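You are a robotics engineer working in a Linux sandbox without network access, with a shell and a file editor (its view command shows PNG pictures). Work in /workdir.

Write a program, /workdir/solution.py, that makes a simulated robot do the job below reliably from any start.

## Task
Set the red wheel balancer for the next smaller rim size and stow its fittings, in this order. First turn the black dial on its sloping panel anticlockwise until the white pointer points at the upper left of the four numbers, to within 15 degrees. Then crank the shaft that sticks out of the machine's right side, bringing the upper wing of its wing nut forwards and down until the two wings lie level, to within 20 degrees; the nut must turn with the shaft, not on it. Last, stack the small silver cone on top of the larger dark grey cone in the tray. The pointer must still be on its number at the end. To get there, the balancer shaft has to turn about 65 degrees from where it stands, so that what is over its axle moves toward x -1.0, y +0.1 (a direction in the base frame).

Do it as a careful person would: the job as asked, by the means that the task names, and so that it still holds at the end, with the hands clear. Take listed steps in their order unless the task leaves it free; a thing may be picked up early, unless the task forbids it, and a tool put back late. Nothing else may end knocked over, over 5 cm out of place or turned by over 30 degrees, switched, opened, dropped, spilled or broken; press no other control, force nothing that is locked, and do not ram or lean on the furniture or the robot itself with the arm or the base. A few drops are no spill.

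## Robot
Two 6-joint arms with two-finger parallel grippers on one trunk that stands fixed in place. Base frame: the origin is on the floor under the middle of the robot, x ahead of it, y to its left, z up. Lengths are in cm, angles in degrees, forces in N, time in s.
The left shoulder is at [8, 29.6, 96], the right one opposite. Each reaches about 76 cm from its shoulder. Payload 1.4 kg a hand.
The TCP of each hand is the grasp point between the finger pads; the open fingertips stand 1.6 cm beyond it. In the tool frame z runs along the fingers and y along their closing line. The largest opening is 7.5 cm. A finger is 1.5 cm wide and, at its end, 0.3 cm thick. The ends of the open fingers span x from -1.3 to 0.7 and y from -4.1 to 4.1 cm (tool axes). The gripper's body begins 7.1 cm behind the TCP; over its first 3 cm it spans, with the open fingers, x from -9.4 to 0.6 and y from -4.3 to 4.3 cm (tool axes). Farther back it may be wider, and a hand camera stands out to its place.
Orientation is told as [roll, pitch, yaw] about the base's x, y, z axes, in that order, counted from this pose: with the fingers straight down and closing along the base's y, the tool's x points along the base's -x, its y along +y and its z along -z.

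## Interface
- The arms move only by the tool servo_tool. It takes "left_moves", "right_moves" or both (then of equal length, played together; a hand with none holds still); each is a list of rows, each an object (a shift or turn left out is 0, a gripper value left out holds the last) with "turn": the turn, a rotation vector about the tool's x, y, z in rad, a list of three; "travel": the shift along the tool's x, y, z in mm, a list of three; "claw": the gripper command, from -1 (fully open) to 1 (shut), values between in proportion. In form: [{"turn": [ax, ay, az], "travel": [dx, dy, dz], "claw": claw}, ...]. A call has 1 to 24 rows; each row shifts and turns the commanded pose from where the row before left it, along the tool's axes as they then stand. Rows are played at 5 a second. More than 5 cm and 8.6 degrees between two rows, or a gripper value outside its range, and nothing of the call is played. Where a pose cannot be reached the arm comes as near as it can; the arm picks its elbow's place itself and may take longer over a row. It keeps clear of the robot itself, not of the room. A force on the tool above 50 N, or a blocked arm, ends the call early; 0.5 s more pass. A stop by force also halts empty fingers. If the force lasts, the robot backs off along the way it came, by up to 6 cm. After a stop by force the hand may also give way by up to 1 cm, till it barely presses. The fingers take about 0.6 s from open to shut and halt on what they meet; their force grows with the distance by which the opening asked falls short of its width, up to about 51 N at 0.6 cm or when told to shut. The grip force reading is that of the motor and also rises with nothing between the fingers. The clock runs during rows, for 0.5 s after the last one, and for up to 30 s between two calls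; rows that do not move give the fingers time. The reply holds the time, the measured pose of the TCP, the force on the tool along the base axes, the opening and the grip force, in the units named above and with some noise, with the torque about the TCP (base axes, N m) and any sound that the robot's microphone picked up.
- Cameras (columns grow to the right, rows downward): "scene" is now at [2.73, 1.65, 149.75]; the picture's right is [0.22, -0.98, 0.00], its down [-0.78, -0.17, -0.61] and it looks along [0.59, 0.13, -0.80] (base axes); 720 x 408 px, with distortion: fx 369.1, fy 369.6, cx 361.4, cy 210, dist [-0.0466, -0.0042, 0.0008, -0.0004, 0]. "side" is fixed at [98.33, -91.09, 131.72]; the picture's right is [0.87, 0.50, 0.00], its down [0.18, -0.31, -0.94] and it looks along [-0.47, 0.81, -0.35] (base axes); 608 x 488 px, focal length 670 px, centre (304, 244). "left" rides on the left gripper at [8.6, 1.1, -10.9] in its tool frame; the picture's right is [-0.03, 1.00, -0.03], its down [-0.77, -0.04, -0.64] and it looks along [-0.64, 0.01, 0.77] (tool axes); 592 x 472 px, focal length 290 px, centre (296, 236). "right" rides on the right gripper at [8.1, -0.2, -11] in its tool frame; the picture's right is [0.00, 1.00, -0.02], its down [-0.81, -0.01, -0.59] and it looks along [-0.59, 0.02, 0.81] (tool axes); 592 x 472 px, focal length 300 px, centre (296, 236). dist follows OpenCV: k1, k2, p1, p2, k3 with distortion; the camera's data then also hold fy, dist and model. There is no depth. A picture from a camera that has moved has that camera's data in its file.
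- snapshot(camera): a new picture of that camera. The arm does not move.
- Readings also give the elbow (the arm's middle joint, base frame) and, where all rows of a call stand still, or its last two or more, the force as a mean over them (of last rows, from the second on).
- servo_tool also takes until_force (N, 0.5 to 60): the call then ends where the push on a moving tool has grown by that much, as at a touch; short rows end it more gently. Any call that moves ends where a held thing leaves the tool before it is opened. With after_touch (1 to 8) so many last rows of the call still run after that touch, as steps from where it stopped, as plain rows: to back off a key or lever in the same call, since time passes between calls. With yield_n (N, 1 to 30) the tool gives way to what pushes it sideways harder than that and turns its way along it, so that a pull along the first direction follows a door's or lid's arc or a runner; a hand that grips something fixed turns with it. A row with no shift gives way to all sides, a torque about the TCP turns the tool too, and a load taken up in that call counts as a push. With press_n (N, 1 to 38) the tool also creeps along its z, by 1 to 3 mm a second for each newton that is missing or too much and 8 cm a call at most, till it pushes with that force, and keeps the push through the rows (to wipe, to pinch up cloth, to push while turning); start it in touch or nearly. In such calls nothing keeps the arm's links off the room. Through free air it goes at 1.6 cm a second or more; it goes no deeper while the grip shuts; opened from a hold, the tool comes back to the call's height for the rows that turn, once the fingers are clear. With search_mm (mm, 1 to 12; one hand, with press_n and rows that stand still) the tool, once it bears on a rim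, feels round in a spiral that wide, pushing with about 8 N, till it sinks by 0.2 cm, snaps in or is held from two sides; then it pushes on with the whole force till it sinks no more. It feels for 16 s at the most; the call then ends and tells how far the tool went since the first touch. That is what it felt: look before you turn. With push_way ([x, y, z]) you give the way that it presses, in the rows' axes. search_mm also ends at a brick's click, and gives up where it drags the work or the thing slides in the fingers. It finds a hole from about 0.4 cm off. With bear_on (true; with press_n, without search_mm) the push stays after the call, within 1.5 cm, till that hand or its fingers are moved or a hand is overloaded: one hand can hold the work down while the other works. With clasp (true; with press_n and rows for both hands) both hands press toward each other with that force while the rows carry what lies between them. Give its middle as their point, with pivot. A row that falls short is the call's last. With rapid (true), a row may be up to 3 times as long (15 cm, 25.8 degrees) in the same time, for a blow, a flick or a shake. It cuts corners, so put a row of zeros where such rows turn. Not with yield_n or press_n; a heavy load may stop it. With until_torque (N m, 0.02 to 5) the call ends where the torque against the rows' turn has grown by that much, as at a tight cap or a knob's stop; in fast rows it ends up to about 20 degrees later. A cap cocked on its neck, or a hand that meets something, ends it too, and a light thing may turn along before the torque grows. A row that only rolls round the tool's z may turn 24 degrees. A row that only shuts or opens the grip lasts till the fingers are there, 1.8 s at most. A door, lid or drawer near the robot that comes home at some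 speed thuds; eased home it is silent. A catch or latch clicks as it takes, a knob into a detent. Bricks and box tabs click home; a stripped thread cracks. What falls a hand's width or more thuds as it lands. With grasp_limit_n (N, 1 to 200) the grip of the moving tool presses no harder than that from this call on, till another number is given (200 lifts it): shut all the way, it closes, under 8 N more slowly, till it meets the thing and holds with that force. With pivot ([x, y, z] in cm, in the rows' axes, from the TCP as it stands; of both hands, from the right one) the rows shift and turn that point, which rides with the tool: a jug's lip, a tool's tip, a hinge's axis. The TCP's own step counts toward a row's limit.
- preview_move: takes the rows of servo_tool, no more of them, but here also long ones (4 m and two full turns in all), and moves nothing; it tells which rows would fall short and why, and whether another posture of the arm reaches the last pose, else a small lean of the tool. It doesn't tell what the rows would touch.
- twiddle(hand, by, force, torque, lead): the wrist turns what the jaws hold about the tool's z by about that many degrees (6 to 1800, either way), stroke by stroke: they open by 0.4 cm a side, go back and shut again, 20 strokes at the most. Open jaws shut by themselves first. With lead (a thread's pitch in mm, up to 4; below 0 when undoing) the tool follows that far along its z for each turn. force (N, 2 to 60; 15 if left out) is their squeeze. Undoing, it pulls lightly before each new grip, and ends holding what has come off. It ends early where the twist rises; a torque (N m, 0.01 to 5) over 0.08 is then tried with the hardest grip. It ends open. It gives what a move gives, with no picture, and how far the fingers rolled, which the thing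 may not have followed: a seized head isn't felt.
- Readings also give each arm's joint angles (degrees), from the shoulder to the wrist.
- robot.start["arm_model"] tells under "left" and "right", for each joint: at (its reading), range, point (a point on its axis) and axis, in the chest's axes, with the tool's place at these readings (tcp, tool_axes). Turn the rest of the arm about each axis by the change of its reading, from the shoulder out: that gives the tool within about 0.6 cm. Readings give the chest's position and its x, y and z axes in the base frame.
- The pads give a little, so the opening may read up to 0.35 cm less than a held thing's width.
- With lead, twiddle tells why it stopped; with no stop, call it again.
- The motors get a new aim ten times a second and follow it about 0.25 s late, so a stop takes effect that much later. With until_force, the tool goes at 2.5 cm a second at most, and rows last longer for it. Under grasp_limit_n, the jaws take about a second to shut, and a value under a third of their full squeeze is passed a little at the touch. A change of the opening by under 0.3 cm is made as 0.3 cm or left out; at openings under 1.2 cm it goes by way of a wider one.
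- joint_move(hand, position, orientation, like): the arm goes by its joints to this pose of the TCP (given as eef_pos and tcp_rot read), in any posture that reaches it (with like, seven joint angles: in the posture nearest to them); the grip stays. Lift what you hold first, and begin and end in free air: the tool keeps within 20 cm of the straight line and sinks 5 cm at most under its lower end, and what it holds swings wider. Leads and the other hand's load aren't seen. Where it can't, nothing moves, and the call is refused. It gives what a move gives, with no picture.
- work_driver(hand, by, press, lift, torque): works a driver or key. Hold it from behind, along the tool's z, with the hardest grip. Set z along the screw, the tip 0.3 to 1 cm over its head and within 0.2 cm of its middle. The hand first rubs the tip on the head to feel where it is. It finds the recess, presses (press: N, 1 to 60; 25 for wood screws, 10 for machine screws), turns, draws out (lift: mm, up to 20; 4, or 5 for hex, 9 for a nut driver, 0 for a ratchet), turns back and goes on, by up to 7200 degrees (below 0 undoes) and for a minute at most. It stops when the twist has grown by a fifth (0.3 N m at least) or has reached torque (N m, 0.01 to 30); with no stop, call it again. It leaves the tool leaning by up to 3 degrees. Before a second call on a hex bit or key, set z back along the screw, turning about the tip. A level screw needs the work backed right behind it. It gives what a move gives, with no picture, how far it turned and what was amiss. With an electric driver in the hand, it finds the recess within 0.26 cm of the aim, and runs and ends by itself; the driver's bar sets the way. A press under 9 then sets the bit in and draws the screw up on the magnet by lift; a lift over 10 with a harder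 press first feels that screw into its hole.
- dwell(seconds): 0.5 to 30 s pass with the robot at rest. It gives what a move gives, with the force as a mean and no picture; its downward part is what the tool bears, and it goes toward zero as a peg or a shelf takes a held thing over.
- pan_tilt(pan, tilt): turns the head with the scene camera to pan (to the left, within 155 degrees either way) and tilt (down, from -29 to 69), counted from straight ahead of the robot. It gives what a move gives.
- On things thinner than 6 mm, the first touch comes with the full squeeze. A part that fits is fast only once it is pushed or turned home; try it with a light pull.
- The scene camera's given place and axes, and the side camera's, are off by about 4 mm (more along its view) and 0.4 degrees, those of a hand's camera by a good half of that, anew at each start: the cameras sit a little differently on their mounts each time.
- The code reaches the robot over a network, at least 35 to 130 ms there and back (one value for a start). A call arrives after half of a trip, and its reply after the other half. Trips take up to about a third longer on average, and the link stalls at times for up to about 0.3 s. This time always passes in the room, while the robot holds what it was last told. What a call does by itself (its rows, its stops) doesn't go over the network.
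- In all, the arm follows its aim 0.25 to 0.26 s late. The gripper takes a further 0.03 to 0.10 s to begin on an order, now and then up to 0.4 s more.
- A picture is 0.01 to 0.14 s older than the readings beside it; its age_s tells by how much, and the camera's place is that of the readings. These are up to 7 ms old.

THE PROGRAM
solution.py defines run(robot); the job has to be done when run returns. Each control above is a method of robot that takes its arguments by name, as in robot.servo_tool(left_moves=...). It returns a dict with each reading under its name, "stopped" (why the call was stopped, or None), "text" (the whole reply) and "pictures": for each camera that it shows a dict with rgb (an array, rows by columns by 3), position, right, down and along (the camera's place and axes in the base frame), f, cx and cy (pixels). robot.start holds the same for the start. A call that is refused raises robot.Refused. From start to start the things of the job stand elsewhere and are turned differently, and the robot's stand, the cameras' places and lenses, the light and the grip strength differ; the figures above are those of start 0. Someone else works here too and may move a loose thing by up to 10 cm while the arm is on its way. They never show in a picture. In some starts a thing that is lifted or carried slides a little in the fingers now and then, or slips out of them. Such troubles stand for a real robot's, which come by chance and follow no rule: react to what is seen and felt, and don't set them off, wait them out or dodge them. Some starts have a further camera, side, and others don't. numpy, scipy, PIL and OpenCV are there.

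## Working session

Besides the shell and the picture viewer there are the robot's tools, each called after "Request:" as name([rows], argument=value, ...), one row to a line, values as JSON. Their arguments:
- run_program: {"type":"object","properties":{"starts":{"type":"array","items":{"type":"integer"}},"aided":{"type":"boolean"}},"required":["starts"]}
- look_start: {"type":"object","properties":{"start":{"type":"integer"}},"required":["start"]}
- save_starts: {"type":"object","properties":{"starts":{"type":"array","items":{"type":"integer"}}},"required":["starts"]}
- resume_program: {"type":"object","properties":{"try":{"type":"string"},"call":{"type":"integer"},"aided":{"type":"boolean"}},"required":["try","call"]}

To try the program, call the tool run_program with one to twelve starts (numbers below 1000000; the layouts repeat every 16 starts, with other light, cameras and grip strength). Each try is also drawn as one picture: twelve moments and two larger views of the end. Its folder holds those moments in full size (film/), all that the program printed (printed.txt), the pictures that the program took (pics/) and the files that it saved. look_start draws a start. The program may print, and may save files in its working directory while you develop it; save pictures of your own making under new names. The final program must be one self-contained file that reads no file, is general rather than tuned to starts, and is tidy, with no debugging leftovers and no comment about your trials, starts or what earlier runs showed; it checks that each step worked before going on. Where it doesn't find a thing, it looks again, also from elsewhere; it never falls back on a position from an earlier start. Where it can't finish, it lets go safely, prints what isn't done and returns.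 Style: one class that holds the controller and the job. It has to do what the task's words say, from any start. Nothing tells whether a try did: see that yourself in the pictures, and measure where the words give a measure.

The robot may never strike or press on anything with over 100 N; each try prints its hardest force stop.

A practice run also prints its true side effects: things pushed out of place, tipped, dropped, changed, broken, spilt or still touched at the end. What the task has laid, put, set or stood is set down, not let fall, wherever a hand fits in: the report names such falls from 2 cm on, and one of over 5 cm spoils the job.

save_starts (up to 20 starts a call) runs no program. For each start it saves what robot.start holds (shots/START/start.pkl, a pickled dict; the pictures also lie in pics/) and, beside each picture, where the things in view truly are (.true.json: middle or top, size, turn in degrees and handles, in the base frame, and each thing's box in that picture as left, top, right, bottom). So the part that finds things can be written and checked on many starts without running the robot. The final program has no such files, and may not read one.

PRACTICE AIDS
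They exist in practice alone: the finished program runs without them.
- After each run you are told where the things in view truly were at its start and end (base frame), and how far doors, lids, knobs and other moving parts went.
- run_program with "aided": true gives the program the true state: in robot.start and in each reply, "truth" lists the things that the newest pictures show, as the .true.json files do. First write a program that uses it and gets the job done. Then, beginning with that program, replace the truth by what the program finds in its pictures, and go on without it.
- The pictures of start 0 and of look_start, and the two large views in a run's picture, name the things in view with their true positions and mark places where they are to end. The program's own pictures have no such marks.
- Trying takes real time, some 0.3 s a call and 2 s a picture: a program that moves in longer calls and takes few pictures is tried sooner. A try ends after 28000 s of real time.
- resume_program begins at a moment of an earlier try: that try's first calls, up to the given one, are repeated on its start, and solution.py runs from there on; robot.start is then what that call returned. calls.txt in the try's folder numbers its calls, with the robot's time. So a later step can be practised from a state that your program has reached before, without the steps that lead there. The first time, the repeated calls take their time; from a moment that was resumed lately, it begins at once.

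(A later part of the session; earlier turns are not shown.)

```bash
cd /workdir && ls && ls dev runs && cat dev/lib.py
```

```text
dev
pics
runs
shots
solution.py
start0
view
dev:
__pycache__
ba.py
dim.json
geo.py
hull.py
kin.py
lib.py
mont.py
ortho.py
plan.py
summ.py
t1.py
t2.py
t3.py
t4.py
tri.py
vis.py
wire.py

runs:
002_start0
003_start0
004_start10
004_start14
004_start2
004_start3
004_start5
004_start9
005_start14
006_start14
007_start14
008_start14
009_start1
009_start14
import numpy as np, json, pickle, cv2
from scipy.spatial.transform import Rotation as Rot
np.set_printoptions(precision=2,suppress=True,linewidth=200)
def unit(v):
    v=np.asarray(v,float); return v/np.linalg.norm(v,axis=-1,keepdims=True)
def rot(axis,deg): return Rot.from_rotvec(unit(axis)*np.radians(deg)).as_matrix()
DOWN=np.diag([-1.,1,-1])
def rpy2R(r): return Rot.from_euler('xyz',r,degrees=True).as_matrix()@DOWN
def R2rpy(R): return Rot.from_matrix(R@DOWN).as_euler('xyz',degrees=True)
L1,L2,BEND,L3,L4,OFF=26.4,np.hypot(24.5,6),np.degrees(np.arctan2(6,24.5)),7.4,16.63,4.4
BASE={'left':np.array([6,30,96.]),'right':np.array([6,-30,96.])}
MIR={'left':-1,'right':1}
def limits(side):
    a=sorted([MIR[side]*-148,MIR[side]*173])
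    return np.array([a,[-88,118],[BEND,175],[-88,88],[-88,88],[-118,118]])
def to_read(side,q):
    m=MIR[side]; return [m*q[0],q[1],0,q[2],q[3],90-m*q[4],m*q[5]]
def from_read(side,j):
    m=MIR[side]; return np.array([m*j[0],j[1],j[3],j[4],-m*(j[5]-90),m*j[6]])
UP=np.array([0,0,1.])
def fk(side,q):
    q=np.radians(np.asarray(q,float)); c=lambda a:np.cos(a)[...,None]; s=lambda a:np.sin(a)[...,None]
    az,a2,a3,a4,a5,a6=np.moveaxis(q,-1,0)
    r=np.stack([np.cos(az),np.sin(az),0*az],-1); l=np.cross(UP,r)
    S=BASE[side]+2*r; E=S+L1*(s(a2)*r+c(a2)*UP)
    b=a2+a3-np.radians(BEND); W=E+L2*(s(b)*r+c(b)*UP)
    ph=a2+a3+a4-np.pi/2; f=c(ph)*r-s(ph)*UP; d=-s(ph)*r-c(ph)*UP
    H=W+L3*f; z=c(a5)*f+s(a5)*l; y0=np.cross(z,d)
    x=c(a6)*d+s(a6)*y0; y=np.cross(z,x)
    return H+L4*z+OFF*x,np.stack([x,y,z],-1),(S,E,W,H,d)
def ik(side,p,R):
    x,z=R[...,0],R[...,2]
    H=p-OFF*x-L4*z-BASE[side]
    az=np.arctan2(H[...,1],H[...,0]); r=np.stack([np.cos(az),np.sin(az),0*az],-1); l=np.cross(UP,r)
    a5=np.arcsin(np.clip((z*l).sum(-1),-1,1)); ph=np.arctan2(-z[...,2],(z*r).sum(-1)); ph=np.where(ph<-np.pi/2,ph+2*np.pi,ph)
    u=np.hypot(H[...,0],H[...,1])-2-L3*np.cos(ph); v=H[...,2]+L3*np.sin(ph)
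    cb=(u*u+v*v-L1*L1-L2*L2)/(2*L1*L2)
    with np.errstate(invalid='ignore'): b=np.arccos(cb)
    a2=np.arctan2(u,v)-np.arctan2(L2*np.sin(b),L1+L2*np.cos(b)); a3=b+np.radians(BEND)
    a4=ph+np.pi/2-a2-a3
    d=-np.sin(ph)[...,None]*r-np.cos(ph)[...,None]*UP
    a6=np.arctan2((x*np.cross(z,d)).sum(-1),(x*d).sum(-1))
    return np.degrees(np.stack([az,a2,a3,a4,a5,a6],-1))
def frame(z,x):
    z=unit(z); x=unit(x-z*(x*z).sum(-1,keepdims=True)); return np.stack([x,np.cross(z,x),z],-1)
class Cam:
    def __init__(s,d):
        s.p=np.array(d['position'],float); s.R=Rot.from_matrix(np.array([d['right'],d['down'],d['along']]).T).as_matrix()
        s.f=np.array([d['f'],d.get('fy',d['f'])]); s.c=np.array([d['cx'],d['cy']]); s.k=np.array(d.get('dist',np.zeros(5)),float); s.rgb=d.get('rgb')
    def proj(s,P):
        v=(np.asarray(P,float)-s.p)@s.R; z=np.maximum(v[...,2],1e-3); x=v[...,0]/z;y=v[...,1]/z; r=np.minimum(x*x+y*y,3); k=s.k
        g=1+k[0]*r+k[1]*r*r+k[4]*r**3
        return np.stack([x*g+2*k[2]*x*y+k[3]*(r+2*x*x),y*g+k[2]*(r+2*y*y)+2*k[3]*x*y],-1)*s.f+s.c-0.5
    def ray(s,uv):
        K=np.array([[s.f[0],0,s.c[0]-.5],[0,s.f[1],s.c[1]-.5],[0,0,1]])
        n=cv2.undistortPoints(np.asarray(uv,float).reshape(-1,1,2),K,s.k).reshape(np.shape(uv))
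        return unit(np.concatenate([n,np.ones(n.shape[:-1]+(1,))],-1)@s.R.T)
def loadcam(png):
    d=json.load(open(png[:-4]+'.json')); d['rgb']=cv2.imread(png)[...,::-1].copy(); return Cam(d)
def machine_from_truth(T):
    d=np.array(T['rim size dial']['pivot']); sh=np.array(T['balancer shaft']['pivot'])
    v=sh-d; sc=np.linalg.norm(v)/50; yaw=np.degrees(np.arctan2(v[1],v[0]))+126.3
    return d,rot(UP,yaw),sc
class Dev:
    def __init__(s,robot):
        s.r=robot; s.last=robot.start; s.cmd={h:s.pose(h) for h in BASE}; s.T={}; s.upd(robot.start)
    def upd(s,r):
        if 'left_eef_pos' in r: s.last=r
        for t in r.get('truth') or []:
            n=t['name']
            if n=='centring cone': n='big' if t['size'][0]>7.6 else 'small'
            s.T[n]=t
        if r.get('stopped'): print('STOPPED',r['stopped'])
        for l in r['text'].split('\n'):
            if 'sound' in l or 'short' in l or 'heard' in l: print('  >>',l)
        return r
    def pose(s,h): return np.array(s.last[h+'_eef_pos']),rpy2R(s.last[h+'_tcp_rot'])
    def q(s,h): return from_read(h,s.last[h+'_joint angles'])
    def jm(s,h,p,R):
        q=ik(h,np.array(p,float),R)
        s.upd(s.r.joint_move(hand=h,position=[float(v) for v in p],orientation=R2rpy(R).tolist(),like=[float(v) for v in to_read(h,q)])); s.cmd[h]=(np.array(p,float),R)
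    def jq(s,h,q): p,R,_=fk(h,q); s.jm(h,p,R)
    def go(s,h,poses,step=3,turn=7,claw=None,wait=0,**kw):
        rows=[]; p0,R0=s.cmd[h]
        for p,R in poses:
            p=np.array(p,float); w=Rot.from_matrix(R0.T@R).as_rotvec()
            n=int(max(1,np.ceil(np.linalg.norm(p-p0)/step),np.ceil(np.degrees(np.linalg.norm(w))/turn)))
            for i in range(n):
                Ri=R0@Rot.from_rotvec(w*i/n).as_matrix()
                rows.append({'travel':(Ri.T@(p-p0)*10/n).tolist(),'turn':(w/n).tolist()})
            p0,R0=p,R
        if claw is not None: rows[0]['claw']=claw
        rows+=[{}]*wait
        s.cmd[h]=(p0,R0)
        for i in range(0,len(rows),24):
            r=s.upd(s.r.servo_tool(**{h+'_moves':rows[i:i+24]},**kw))
            if r['stopped']: s.cmd[h]=s.pose(h); break
        return r
    def goq(s,h,qs,**kw):
        q0=ik(h,*s.cmd[h]); P=[]
        for q in qs:
            q=np.array(q,float); n=int(np.abs(q-q0).max()/4)+1
            P+=[fk(h,q0+(q-q0)*(i+1)/n)[:2] for i in range(n)]; q0=q
        return s.go(h,P,step=4.9,turn=8.5,**kw)
    def grip(s,h,w,**kw): return s.upd(s.r.servo_tool(**{h+'_moves':[{'claw':float(1-2*w/7.5)},{},{}]},**kw))
    def snap(s,c): return Cam(s.upd(s.r.snapshot(camera=c))['pictures'][c])
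    def show(s,h,tag=''):
        p,R=s.pose(h); pc,Rc=s.cmd[h]; l=s.last
        print(tag,'t',l['time'],'p',p,'err',p-pc,np.degrees(Rot.from_matrix(Rc.T@R).as_rotvec()).round(1),'F',l[h+'_ft_force'],'M',l[h+'_ft_torque'],'w',l[h+'_gripper_width'],l[h+'_finger_force'],'q',s.q(h).round(0))
```

```bash
cd /workdir && cat dev/vis.py && cat dev/dim.json
```

```text
from lib import *
import itertools
from scipy.spatial import ConvexHull
SL=np.radians(42); U=np.array([np.cos(SL),0,np.sin(SL)]); N=np.array([-np.sin(SL),0,np.cos(SL)])
PANEL=np.array([U,[0,1,0],N]).T
PAINT={'room':(130,125,115),'black':(25,25,25),'red':(190,25,25),'plate':(125,127,115),'white':(225,222,220),'green':(35,150,75),'yellow':(220,175,25),'steel':(150,150,150),'skip':(np.nan,)*3}
def box(x,y,z): return np.array(list(itertools.product(x,y,z)),float)
def drum(prof,n=24):
    a=np.arange(n)*2*np.pi/n; return np.concatenate([np.c_[r*np.cos(a),r*np.sin(a),np.full(n,z)] for z,r in prof])
DIM=dict(bx0=-43,bx1=13.5,by0=-13,by1=35,bz0=-88,cz=-13,cx0=-49,cx1=16,cy0=-15,cy1=44,tx0=-50.5,ty0=-15.5,ty1=44.8,tz=-5.5,tx1=-9.5,
 px0=-6,py0=17,py1=37,pz=8,pz0=-8,qx0=-9.5,qy0=13,qy1=41,kx=7.8,u0=-8.1,u1=7.4,v0=-14.5,v1=8.4,pn=-.1,dr=3.8,kr0=1.75,kr1=1.55,kh=2.6,gu=-2.1,yu=4.9,gv=-10.87,br=1.25,bh=1.5,
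 ly0=22,ly1=33,lz0=-5,lz1=5,s0=-21.5,r0=3.2,r1=2.15,s1=-27.6,r2=3.5,s2=-29.6,r3=5.5,s3=-33.7,s4=-34.9,r4=8.7,r5=6.1,s5=-39,s6=-41.3,r6=4.3,s7=-42.8,s8=-47.6,r7=3.2,r8=1.85,s9=-53.7)
import os
if os.path.exists('/workdir/dev/dim.json'): DIM.update(json.load(open('/workdir/dev/dim.json')))
SH=np.array([[0,0,1],[1,0,0],[0,1,0.]]).T
def shapes(D=DIM):
    g=type('D',(),D); pan=lambda V:V@PANEL.T; sh=lambda pr:drum(pr)@SH.T+[-26.67,0,-21.7]
    t=np.tan(SL); c=(g.pn-.1)/np.cos(SL)
    return [('red',box((g.bx0,g.bx1),(g.by0,g.by1),(g.bz0,g.cz))),('black',box((g.cx0,g.cx1),(g.cy0,g.cy1),(g.cz,g.pz0))),('black',box((g.tx0,g.tx1),(g.ty0,g.ty1),(g.pz0,g.tz))),
     ('black',np.array([(x,y,z) for y in(g.cy0,g.py0) for x,z in(((g.pz0-c)/t,g.pz0),(g.kx,g.kx*t+c),(g.cx1,g.kx*t+c),(g.cx1,g.pz0))])),
     ('red',box((g.px0,11),(g.py0,g.py1),(g.pz0,g.pz))),('black',box((g.qx0,13),(g.qy0,g.qy1),(g.pz,g.pz+2))),('white',box((g.px0-.05,g.px0),(g.ly0,g.ly1),(g.lz0,g.lz1))),
     ('skip',box((-1.5,5),(4,52),(18,55))),
     ('plate',pan(box((g.u0,g.u1),(g.v0,g.v1),(g.pn-.05,g.pn)))),('white',pan(drum([(g.pn,g.dr),(g.pn+.03,g.dr)],32))),('black',pan(drum([(g.pn+.03,g.kr0),(g.kh,g.kr1)]))),
     ('green',pan(drum([(.4,g.br),(g.bh,g.br)])+[g.gu,g.gv,0])),('yellow',pan(drum([(.4,g.br),(g.bh,g.br)])+[g.yu,g.gv,0])),
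     ('black',sh([(g.by0,g.r0),(g.s0,g.r0)])),('black',sh([(g.s0,g.r1),(g.s7,g.r1)])),('black',sh([(g.s1,g.r2),(g.s2,g.r3),(g.s3,g.r3)])),('black',sh([(g.s3,g.r4),(g.s4,g.r4)])),
     ('black',sh([(g.s4,g.r5),(g.s5,g.r5),(g.s6,g.r6)])),('black',sh([(g.s7,g.r7),(g.s8,g.r7)])),('skip',sh([(g.s8,g.r8),(g.s9,g.r8)])),
     ('skip',np.r_[box((-32,-9),(-10,17),(-6.7,-5)),box((-25,-15),(-3,11),(2,2))])]
def hand_shapes(w):
    out=[('skip',box((-9.6,.8),(-5,5),(-9,-6.5)))]
    for s in(-1,1):
        out.append(('skip',np.r_[box((-.9,.9),(s*(w/2-.25),s*(w/2+.6)),(1.9,1.9)),box((-9.6,.9),(s*(w/2-.25),s*(w/2+4.3)),(-7,-5))]))
    return out
_h={}
def solids(shp):
    out=[]
    for m,V in shp:
        H=ConvexHull(V); out.append((np.array(PAINT[m],float),V,H.equations,H.simplices,H.neighbors,np.unique(H.equations.round(5),axis=0)))
    return out
def cast(S,eye,D):
    best=np.full(len(D),np.inf); who=np.full(len(D),-1)
    for k,s in enumerate(S):
        E=s[5]; den=D@E[:,:3].T; t=-(E[:,:3]@eye+E[:,3])/np.where(den==0,1e-12,den)
        a=np.where(den<0,t,0).max(1); b=np.where(den>=0,t,np.inf).min(1); hit=(a<b)&(a<best)&(a>0)
        best[hit]=a[hit]; who[hit]=k
    return who
def outline(S,eye,step):
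    P=[];T=[];W=[];K=[];I=[]
    for k,(col,V,E,sim,nb,_) in enumerate(S):
        if np.isnan(col[0]): continue
        front=E[:,:3]@eye+E[:,3]>0
        f,j=np.nonzero(front[:,None]&~front[nb]); ia,ib=sim[f,(j+1)%3],sim[f,(j+2)%3]; a,b=V[ia],V[ib]
        ang=np.linalg.norm(unit(a-eye)-unit(b-eye),axis=1); cum=np.r_[0,np.cumsum(ang)]
        at=np.arange(step/2,cum[-1],step); e=np.searchsorted(cum,at)-1; fr=((at-cum[e])/ang[e])[:,None]
        p=a[e]+(b-a)[e]*fr; t=unit(b-a)[e]; w=unit(np.cross(t,p-eye)); w*=np.sign(((p-V.mean(0))*w).sum(1))[:,None]
        P.append(p);T.append(t);W.append(w);K.append(np.full(len(p),k));I.append(np.c_[np.full(len(p),k),ia[e],ib[e],fr])
    P,T,W,K,I=map(np.concatenate,(P,T,W,K,I)); D=unit(P-eye)
    cols=np.array([s[0] for s in S]+[PAINT['room']])
    o1,o2=cols[cast(S,eye,D+.0008*W)],cols[cast(S,eye,D+.006*W)]
    C=o1-cols[K]; ok=(cast(S,eye,D-.0008*W)==K)&(np.linalg.norm(C,axis=1)>30)&(o1==o2).all(1)
    return P[ok],T[ok],W[ok],unit(C[ok]),I[ok]
def sample(img,uv):
    u=uv.reshape(-1,uv.shape[-2],2).astype(np.float32)
    return cv2.remap(img,u,None,cv2.INTER_LINEAR,borderMode=cv2.BORDER_REPLICATE).reshape(uv.shape[:-1]+img.shape[2:])
def tone(rgb): return np.sqrt(rgb.astype(np.float32)+6)*16
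def normals(pr,P,T,W):
    uv=pr(P); t=unit(pr(P+.05*T)-uv); n=np.stack([t[...,1],-t[...,0]],-1); return uv,n*np.sign(((pr(P+.05*W)-uv)*n).sum(-1))[...,None]
def match(img,uv,n,C,reach):
    k=np.arange(-reach-1,reach+2.); pts=uv[:,None]+k[:,None]*n[:,None]
    pr=(sample(img,pts)*C[:,None]).sum(-1); g=(pr[:,2:]-pr[:,:-2])/2
    peak=(g[:,1:-1]>=g[:,2:])&(g[:,1:-1]>g[:,:-2]); s=np.where(peak,g[:,1:-1].clip(0)**.5*np.exp(-.7*(k[2:-2]/reach)**2),0)
    i=s.argmax(1)+1; r=np.arange(len(uv)); a,b,c=g[r,i-1],g[r,i],g[r,i+1]
    off=k[1:-1][i]+.5*(a-c)/np.minimum(a-2*b+c,-1e-6)
    h,w=img.shape[:2]; inside=(uv>3).all(1)&(uv<[w-4,h-4]).all(1)
    return np.where(s.max(1)>0,off,0),np.where((s.max(1)>0)&inside,((b-3)/12).clip(0,1),0),inside
def refine(img,proj,x,x0,Ci,edges,reaches=(12,8,5,4,3,3),noise=2.):
    P,T,W,C=edges[:4]
    for reach in reaches:
        uv,n=normals(lambda Q:proj(x,Q),P,T,W); off,w,inside=match(img,uv,n,C,reach)
        J=np.stack([((proj(x+e,P)-uv)*n).sum(1)/1e-3 for e in np.eye(len(x))*1e-3],1); dx=np.zeros(len(x))
        for c in (reach,reach*.7,reach*.5,reach*.5):
            r=off-J@dx; ww=w*(1-(r/c)**2).clip(0)**2/noise**2
            H=J.T@(J*ww[:,None])+Ci; dx=np.linalg.solve(H,J.T@(ww*off)+Ci@(x0-x))
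        x=x+dx
    r=off-J@dx
    return x,H,(w*(np.abs(r)<1.3)).sum(),inside.sum(),(uv,n,off,ww,J)
def search(img,proj,x0,cov,edges,rng,n=2500,blurs=(9,6,4,2.5),keep=6):
    P,T,W,C=[e[::max(1,len(edges[0])//250)] for e in edges[:4]]
    X=rng.multivariate_normal(x0,cov,n)
    uv=proj(x0,P); J=np.stack([(proj(x0+e,P)-uv).ravel()/1e-3 for e in np.eye(len(x0))*1e-3],1); G=J.T@J/len(P)
    for it,b in enumerate(blurs):
        im=cv2.GaussianBlur(img,(0,0),b*.6)
        uv,nn=normals(lambda Q:proj(X,Q),P,T,W); h,w=img.shape[:2]
        g=((sample(im,uv+b*nn)-sample(im,uv-b*nn))*C).sum(-1)
        sc=np.where((uv>0).all(-1)&(uv<[w,h]).all(-1),np.tanh(g/60),.2).mean(1)
        top=[]
        for i in np.argsort(-sc)[:400]:
            if all((X[i]-t)@G@(X[i]-t)>b*b for t in top):
                top.append(X[i])
                if len(top)==(20 if it<len(blurs)-1 else keep): break
        top=np.array(top); X=np.r_[top,np.repeat(top,50,0)+rng.multivariate_normal(0*x0,np.linalg.inv(G*len(x0)/(1.2*b)**2+np.linalg.inv(cov)*3),len(top)*50)]
    return top
def draw(rgb,uv,ok=None):
    im=(255*(rgb[...,::-1]/255.)**.7).astype(np.uint8).copy()
    for i,p in enumerate(uv): cv2.circle(im,(int(p[0]*16),int(p[1]*16)),12,(0,255,0) if ok is None or ok[i] else (255,0,255),-1,cv2.LINE_AA,4)
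    return im
TABLE=box((-7.5,15.6),(-43.7,43.7),(78.5,85.4))
def campose_proj(c,mach,piv):
    O,M,s=mach
    def proj(x,P):
        R=Rot.from_rotvec(np.radians(x[...,3:])).as_matrix(); Q=O+s*P@M.T
        return c.proj((Q-piv-x[...,None,:3])@R+piv)
    return proj
def fit_cam(c,mach,pose=None,w=7.5,sig=(1.2,2.5),x0=np.zeros(6),D=DIM,quick=False):
    O,M,s=mach; toM=lambda V:(V-O)@M/s; piv=c.p if pose is None else pose[0]
    proj=campose_proj(c,mach,piv); img=tone(c.rgb); fine=cv2.GaussianBlur(img,(0,0),.8); cov=np.diag([sig[0]]*3+[sig[1]]*3)**2
    base=solids(shapes(D)+[('skip',toM(TABLE))])
    def edges(x,m=0):
        R=Rot.from_rotvec(np.radians(x[3:])).as_matrix(); tr=lambda V:toM((V-piv)@R.T+piv+x[:3])
        S=base+(solids([(m_,tr(V@pose[1].T+pose[0])) for m_,V in hand_shapes(w)]) if pose is not None else [])
        e=outline(S,tr(c.p),4/c.f[0]); uv=proj(x,e[0]); ok=(uv>-m).all(1)&(uv<np.array(img.shape[1::-1])+m).all(1); return [a[ok] for a in e]
    Ci=np.linalg.inv(cov); x=x0
    if not quick:
        e=edges(x0,30); x=max((refine(fine,proj,t,x0,Ci,e,(8,5,3)) for t in search(img,proj,x0,cov,e,np.random.default_rng(0))),key=lambda r:r[2])[0]
    e=edges(x); r=refine(fine,proj,x,0*x0,Ci,e,(6,4,3,3))
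    return r,e,proj,fine
{"bx0": -44.71408239996642, "bx1": 14.219605956194524, "by0": -12.34642864473062, "by1": 35.96792666168311, "bz0": -94.92986694007075, "cz": -13.210768553375702, "cx0": -50.35873118338767, "cx1": 16.577995453360987, "cy0": -14.397610749940728, "cy1": 43.56484340697627, "tx0": -50.38279122115188, "ty0": -14.522607510605388, "ty1": 45.32279066508897, "tz": -6.066575412913847, "tx1": -9.229806942350933, "px0": -7.144067222099541, "py0": 17.1617259070606, "py1": 38.58947148479146, "pz": 8.871695138753172, "pz0": -7.383216459432363, "qx0": -9.89238757927151, "qy0": 13.652895359537888, "qy1": 41.02225303723738, "kx": 8.257208140313425, "u0": -7.953629647649629, "u1": 7.489899874663837, "v0": -14.58069872686095, "v1": 8.219460629744963, "pn": -0.1785280037603816, "dr": 3.734784761398302, "kr0": 1.537309316548542, "kr1": 1.7015875100214628, "kh": 2.086458093459991, "gu": -2.1075268541731544, "yu": 4.823223059412666, "gv": -10.858501353075265, "br": 1.198365133924133, "bh": 1.3105082662415752, "ly0": 23.575056822129667, "ly1": 34.11307373742208, "lz0": -2.041713891811154, "lz1": 6.934289651458695, "s0": -21.630952545824968, "r0": 3.2380405683268374, "r1": 2.160462448189737, "s1": -27.682686343168868, "r2": 3.0725252771902767, "s2": -29.65882350907361, "r3": 5.5803758459066, "s3": -33.96844064783948, "s4": -35.333345926067985, "r4": 8.702341553401943, "r5": 6.129844648420056, "s5": -39.11010037275828, "s6": -41.69959889472738, "r6": 4.086369457773679, "s7": -42.89300753941556, "s8": -47.48264819288367, "r7": 3.45698864885311, "r8": 1.85, "s9": -53.7}
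```

```bash
cd /workdir && cat dev/plan.py && cat solution.py && cat dev/t4.py dev/t2.py dev/summ.py
```

```text
from lib import *
SL=np.radians(42); U=np.array([np.cos(SL),0,np.sin(SL)]); N=np.array([-np.sin(SL),0,np.cos(SL)])
BOXES=np.array([((-43,14),(-13,42),(-95,-13)),((-50.5,16),(-15.5,45),(-13,-5.5)),((-6,11),(17,37),(-8,8)),((-9.5,13),(13,41),(8,11)),((-1.5,5),(4,52),(18,55)),((8,60),(-75,-22),(-30,90)),((9,14),(-24,-13),(-24,-16)),((-90,40),(62,90),(-95,90))],float)
SOFT=np.array([((-30,-11),(-9,16),(-7,-2)),((-26,-14),(-4,12),(-7,2.3)),((-39,-27),(-14,11),(-7,-2.7))],float)
TABLE=np.array([((-3.5,15.5),(-44,44),(79,85.5)),((-3,14),(-8.5,8.5),(0,80)),((-7,4),(-4,4),(80,165))],float)
SHAFT=np.array([(-22,-13,3.3),(-28,-22,2.3),(-42,-28,6.2),(-35.5,-33.5,9),(-47.5,-42,3.3),(-54,-47.5,1.9)])
AX=np.array([-26.67,-21.7])
def boxd(P,B):
    d=np.abs(P[...,None,:]-B.mean(-1))-np.ptp(B,axis=-1)/2
    return (np.linalg.norm(np.maximum(d,0),axis=-1)+np.minimum(d.max(-1),0)).min(-1)
def hand_spheres(w):
    S=[(9,0,-12.2,2.3),(5.5,0,-12.3,1),(2,0,-12.3,1),(-4.4,0,-11,3),(-4.4,0,-14,3),(-4.4,0,-17,3.3),(-8,0,-10,2)]
    for s in(-1,1):
        S+=[(0,s*(w/2+.2),1,.65),(-.4,s*(w/2+.4),-.3,1),(-.6,s*(w/2+.7),-2,1.3),(-3,s*(w/2+.7),-2.7,1.2),(-1.2,s*(w/2+2),-5,2),(-4.5,s*(w/2+1.5),-5,1.8),(-8,s*(w/2+1),-5.6,1.5),(-1.4,s*2.6,-7.8,2),(-7.4,s*2.6,-7.8,2),(-4.4,s*2.6,-7.8,2)]
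    return np.array(S)
def spheres(h,q,w):
    p,R,(S,E,W,H,d)=fk(h,q); hs=hand_spheres(w)
    A=[S+(E-S)*t for t in(.5,.75,1)]+[E+(W-E)*t for t in(.2,.4,.6,.8,1)]+[H-6.3*d,(W+H)/2-3*d]
    return np.concatenate([p[...,None,:]+np.einsum('...ij,nj->...ni',R,hs[:,:3]),np.stack(A,-2)],-2),np.r_[hs[:,3],[4,4,5.5,5,4.5,4,4,4,4.3,4]]
def clear(h,q,mach,w=7.5):
    O,M,s=mach; P,r=spheres(h,q,w); Q=(P-O)@M/s
    d=np.minimum(boxd(Q,BOXES),boxd(Q,SOFT))
    d=np.minimum(d,np.max([Q@N-2.7,Q[...,2]-7.5,-15-Q[...,1],Q[...,1]-44,-9-Q[...,0]],0))
    rad=np.linalg.norm(Q[...,[0,2]]-AX,axis=-1)
    for a,b,c in list(SHAFT)+[(-50,-45,11)]:
        e=np.stack([rad-c,np.abs(Q[...,1]-(a+b)/2)-(b-a)/2],-1); d=np.minimum(d,np.linalg.norm(np.maximum(e,0),axis=-1)+np.minimum(e.max(-1),0))
    d=np.minimum(d*s,boxd(P,TABLE))
    return (d-r).min(-1)
def inlim(h,q,m=3):
    L=limits(h); return ((q>L[:,0]+m)&(q<L[:,1]-m)).all(-1)
def route(h,q0,q1,mach,m=4):
    need=min(m,clear(h,q0,mach)-.2,clear(h,q1,mach)-.2)
    def ok(a,b): return clear(h,np.linspace(a,b,int(np.abs(a-b).max()/3)+3),mach).min()>=need
    if ok(q0,q1): return [q1]
    rng=np.random.default_rng(0)
    for sp in np.linspace(8,60,600):
        v=(q0+q1)/2+rng.normal(0,sp,6)
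        if inlim(h,v,6) and ok(q0,v) and ok(v,q1): return [v,q1]
    raise RuntimeError('no route')
def view_poses(h,target,dist,mach,rng,n=3000,elev=(.55,1),m=6):
    R=Rot.random(n,random_state=rng).as_matrix()
    v=R@unit([-.35,0,.93]); ok=(-v[:,2]>elev[0])&(-v[:,2]<elev[1]); R=R[ok];v=v[ok]
    p=target-v*dist-R@[8.3,0,-11]; q=ik(h,p,R); ok=inlim(h,q,8)&(np.abs(q[:,4])<50); q=q[ok]
    return q[clear(h,q,mach)>m]
import sys; sys.path.insert(0,'/workdir/dev')
from plan import *
from summ import truth
import os
def run(robot):
    d=Dev(robot); st=int(os.getcwd().split('start')[-1]); mach=O,M,s=machine_from_truth(truth(st%16)); rng=np.random.default_rng(st)
    park={h:np.array([-MIR[h]*65,-18,95,75,0,0.]) for h in BASE}
    for h in BASE:
        p,R=d.pose(h); r=unit([*(p-BASE[h])[:2],0])
        d.goq(h,[ik(h,np.array([p[0],p[1],max(p[2],104)]),rot(np.cross(r,UP),25)@R),park[h]])
    log=[]
    for h in ('right','left'):
        Q=[]
        for name,t,dist in ([('cone',[-30,2,-4],32)] if h=='left' else [('shaft',[-27,-34,-18],38)])+[('dial',[-3,0,0],27),('dial',[-3,0,0],40)]:
            Q+=list(view_poses(h,O+s*M@t,dist,mach,rng,n=30000,elev=(.1,1),m=6)[:8])
        while Q:
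            q0=ik(h,*d.cmd[h]); q=Q.pop(int(np.argmin([np.abs(q-q0).max() for q in Q])))
            try: d.goq(h,route(h,q0,q,mach),wait=2)
            except RuntimeError: continue
            c=d.snap(h); log.append(dict(h=h,cam=c,q=d.q(h),pose=d.pose(h),qc=q,q0=q0,F=d.last[h+'_ft_force']))
        d.goq(h,route(h,ik(h,*d.cmd[h]),park[h],mach))
    pickle.dump(log,open('log.pkl','wb'))
import sys,glob,time; sys.path.insert(0,'/workdir/dev')
from vis import *
from summ import truth
from t2 import jac
np.set_printoptions(precision=1)
def run_items(run,s,h):
    d=pickle.load(open(f'shots/{s}/start.pkl','rb')); c0=Cam(d['pictures'][h]); R0=rpy2R(d[h+'_tcp_rot']); p0=np.array(d[h+'_eef_pos']); out=[]
    for f in sorted(glob.glob(f'runs/{run}_start{s}/pics/*{h}.png')):
        c=loadcam(f); A=c.R@c0.R.T; out.append((c,(c.p+A@(p0-c0.p),A@R0)))
    return out
if __name__=='__main__':
  for s,h,runs in((0,'left',['003']),(14,'right',['004','008']),(9,'right',['004']),(3,'right',['004']),(10,'left',['004'])):
    mach=machine_from_truth(truth(s)); obs=[]
    for run in runs:
        for c,pose in run_items(run,s,h):
            r=fit_cam(c,mach,pose,sig=(1.5,3.5))[0]; q=ik(h,*pose); R=pose[1]
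            if r[2]>120: obs.append((np.c_[jac(h,q),np.r_[R,0*R]],r[0],np.linalg.inv(np.linalg.inv(r[1])+np.diag([.15]*3+[.3]*3)**2)))
    A=np.diag(1/np.array([3]*6+[3]*3)**2)+sum(J.T@W@J for J,x,W in obs); th=np.linalg.solve(A,sum(J.T@W@x for J,x,W in obs))
    print(s,h,len(obs),th,'rms',np.sqrt(np.mean([(x-J@th)**2 for J,x,W in obs],0)).round(2).tolist())
import sys,glob,time; sys.path.insert(0,'/workdir/dev')
from vis import *
from summ import truth
def jac(h,q):
    p,R,_=fk(h,q); P,Rs,_=fk(h,q+np.eye(6)*.01)
    return np.c_[P-p,np.degrees(Rot.from_matrix(Rs@R.T).as_rotvec())].T/.01
np.set_printoptions(precision=1)
if __name__=='__main__':
  for s in (2,3,9,10,14):
    mach=machine_from_truth(truth(s)); L=pickle.load(open(f'runs/004_start{s}/log.pkl','rb'))
    for l in L:
        r,e,proj,_=fit_cam(l['cam'],mach,l['pose']); J=jac(l['h'],l['q'])
        if r[2]<90: continue
        H=J.T@r[1]@J; dq=np.linalg.solve(H+np.eye(6)/9,J.T@r[1]@r[0])
        print(s,l['h'][0],l['name'][0],l['q'].round().astype(int),'x',r[0],'dq',dq,round(r[2]),r[3])
import json,glob,pickle,sys,os
import numpy as np
def truth(s):
    T={}
    for f in glob.glob(f'/workdir/shots/{s}/pics/*.true.json'):
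        for t in json.load(open(f))['things']:
            n=t['name']
            if n=='centring cone': n='big' if t['size'][0]>7.35 else 'small'
            if n=='wheel weight': n+=str(t['centre'])
            T[n]=t
    return T
if __name__=='__main__':
  for s in sorted(int(x) for x in os.listdir('/workdir/shots')):
    T=truth(s); d=pickle.load(open(f'/workdir/shots/{s}/start.pkl','rb'))
    print('==',s,list(d['pictures']),d['left_eef_pos'],d['left_tcp_rot'],d['right_eef_pos'],d['right_tcp_rot'],d['head pan, tilt'],d['chest position'])
    for n in ['rim size dial','balancer shaft','balancer wing nut','small','big','crumpled duster','balancer start button']:
        t=T.get(n)
        if t: print('  ',n,{k:v for k,v in t.items() if k not in('name','box','moves','shut_open','own_corners')})
```

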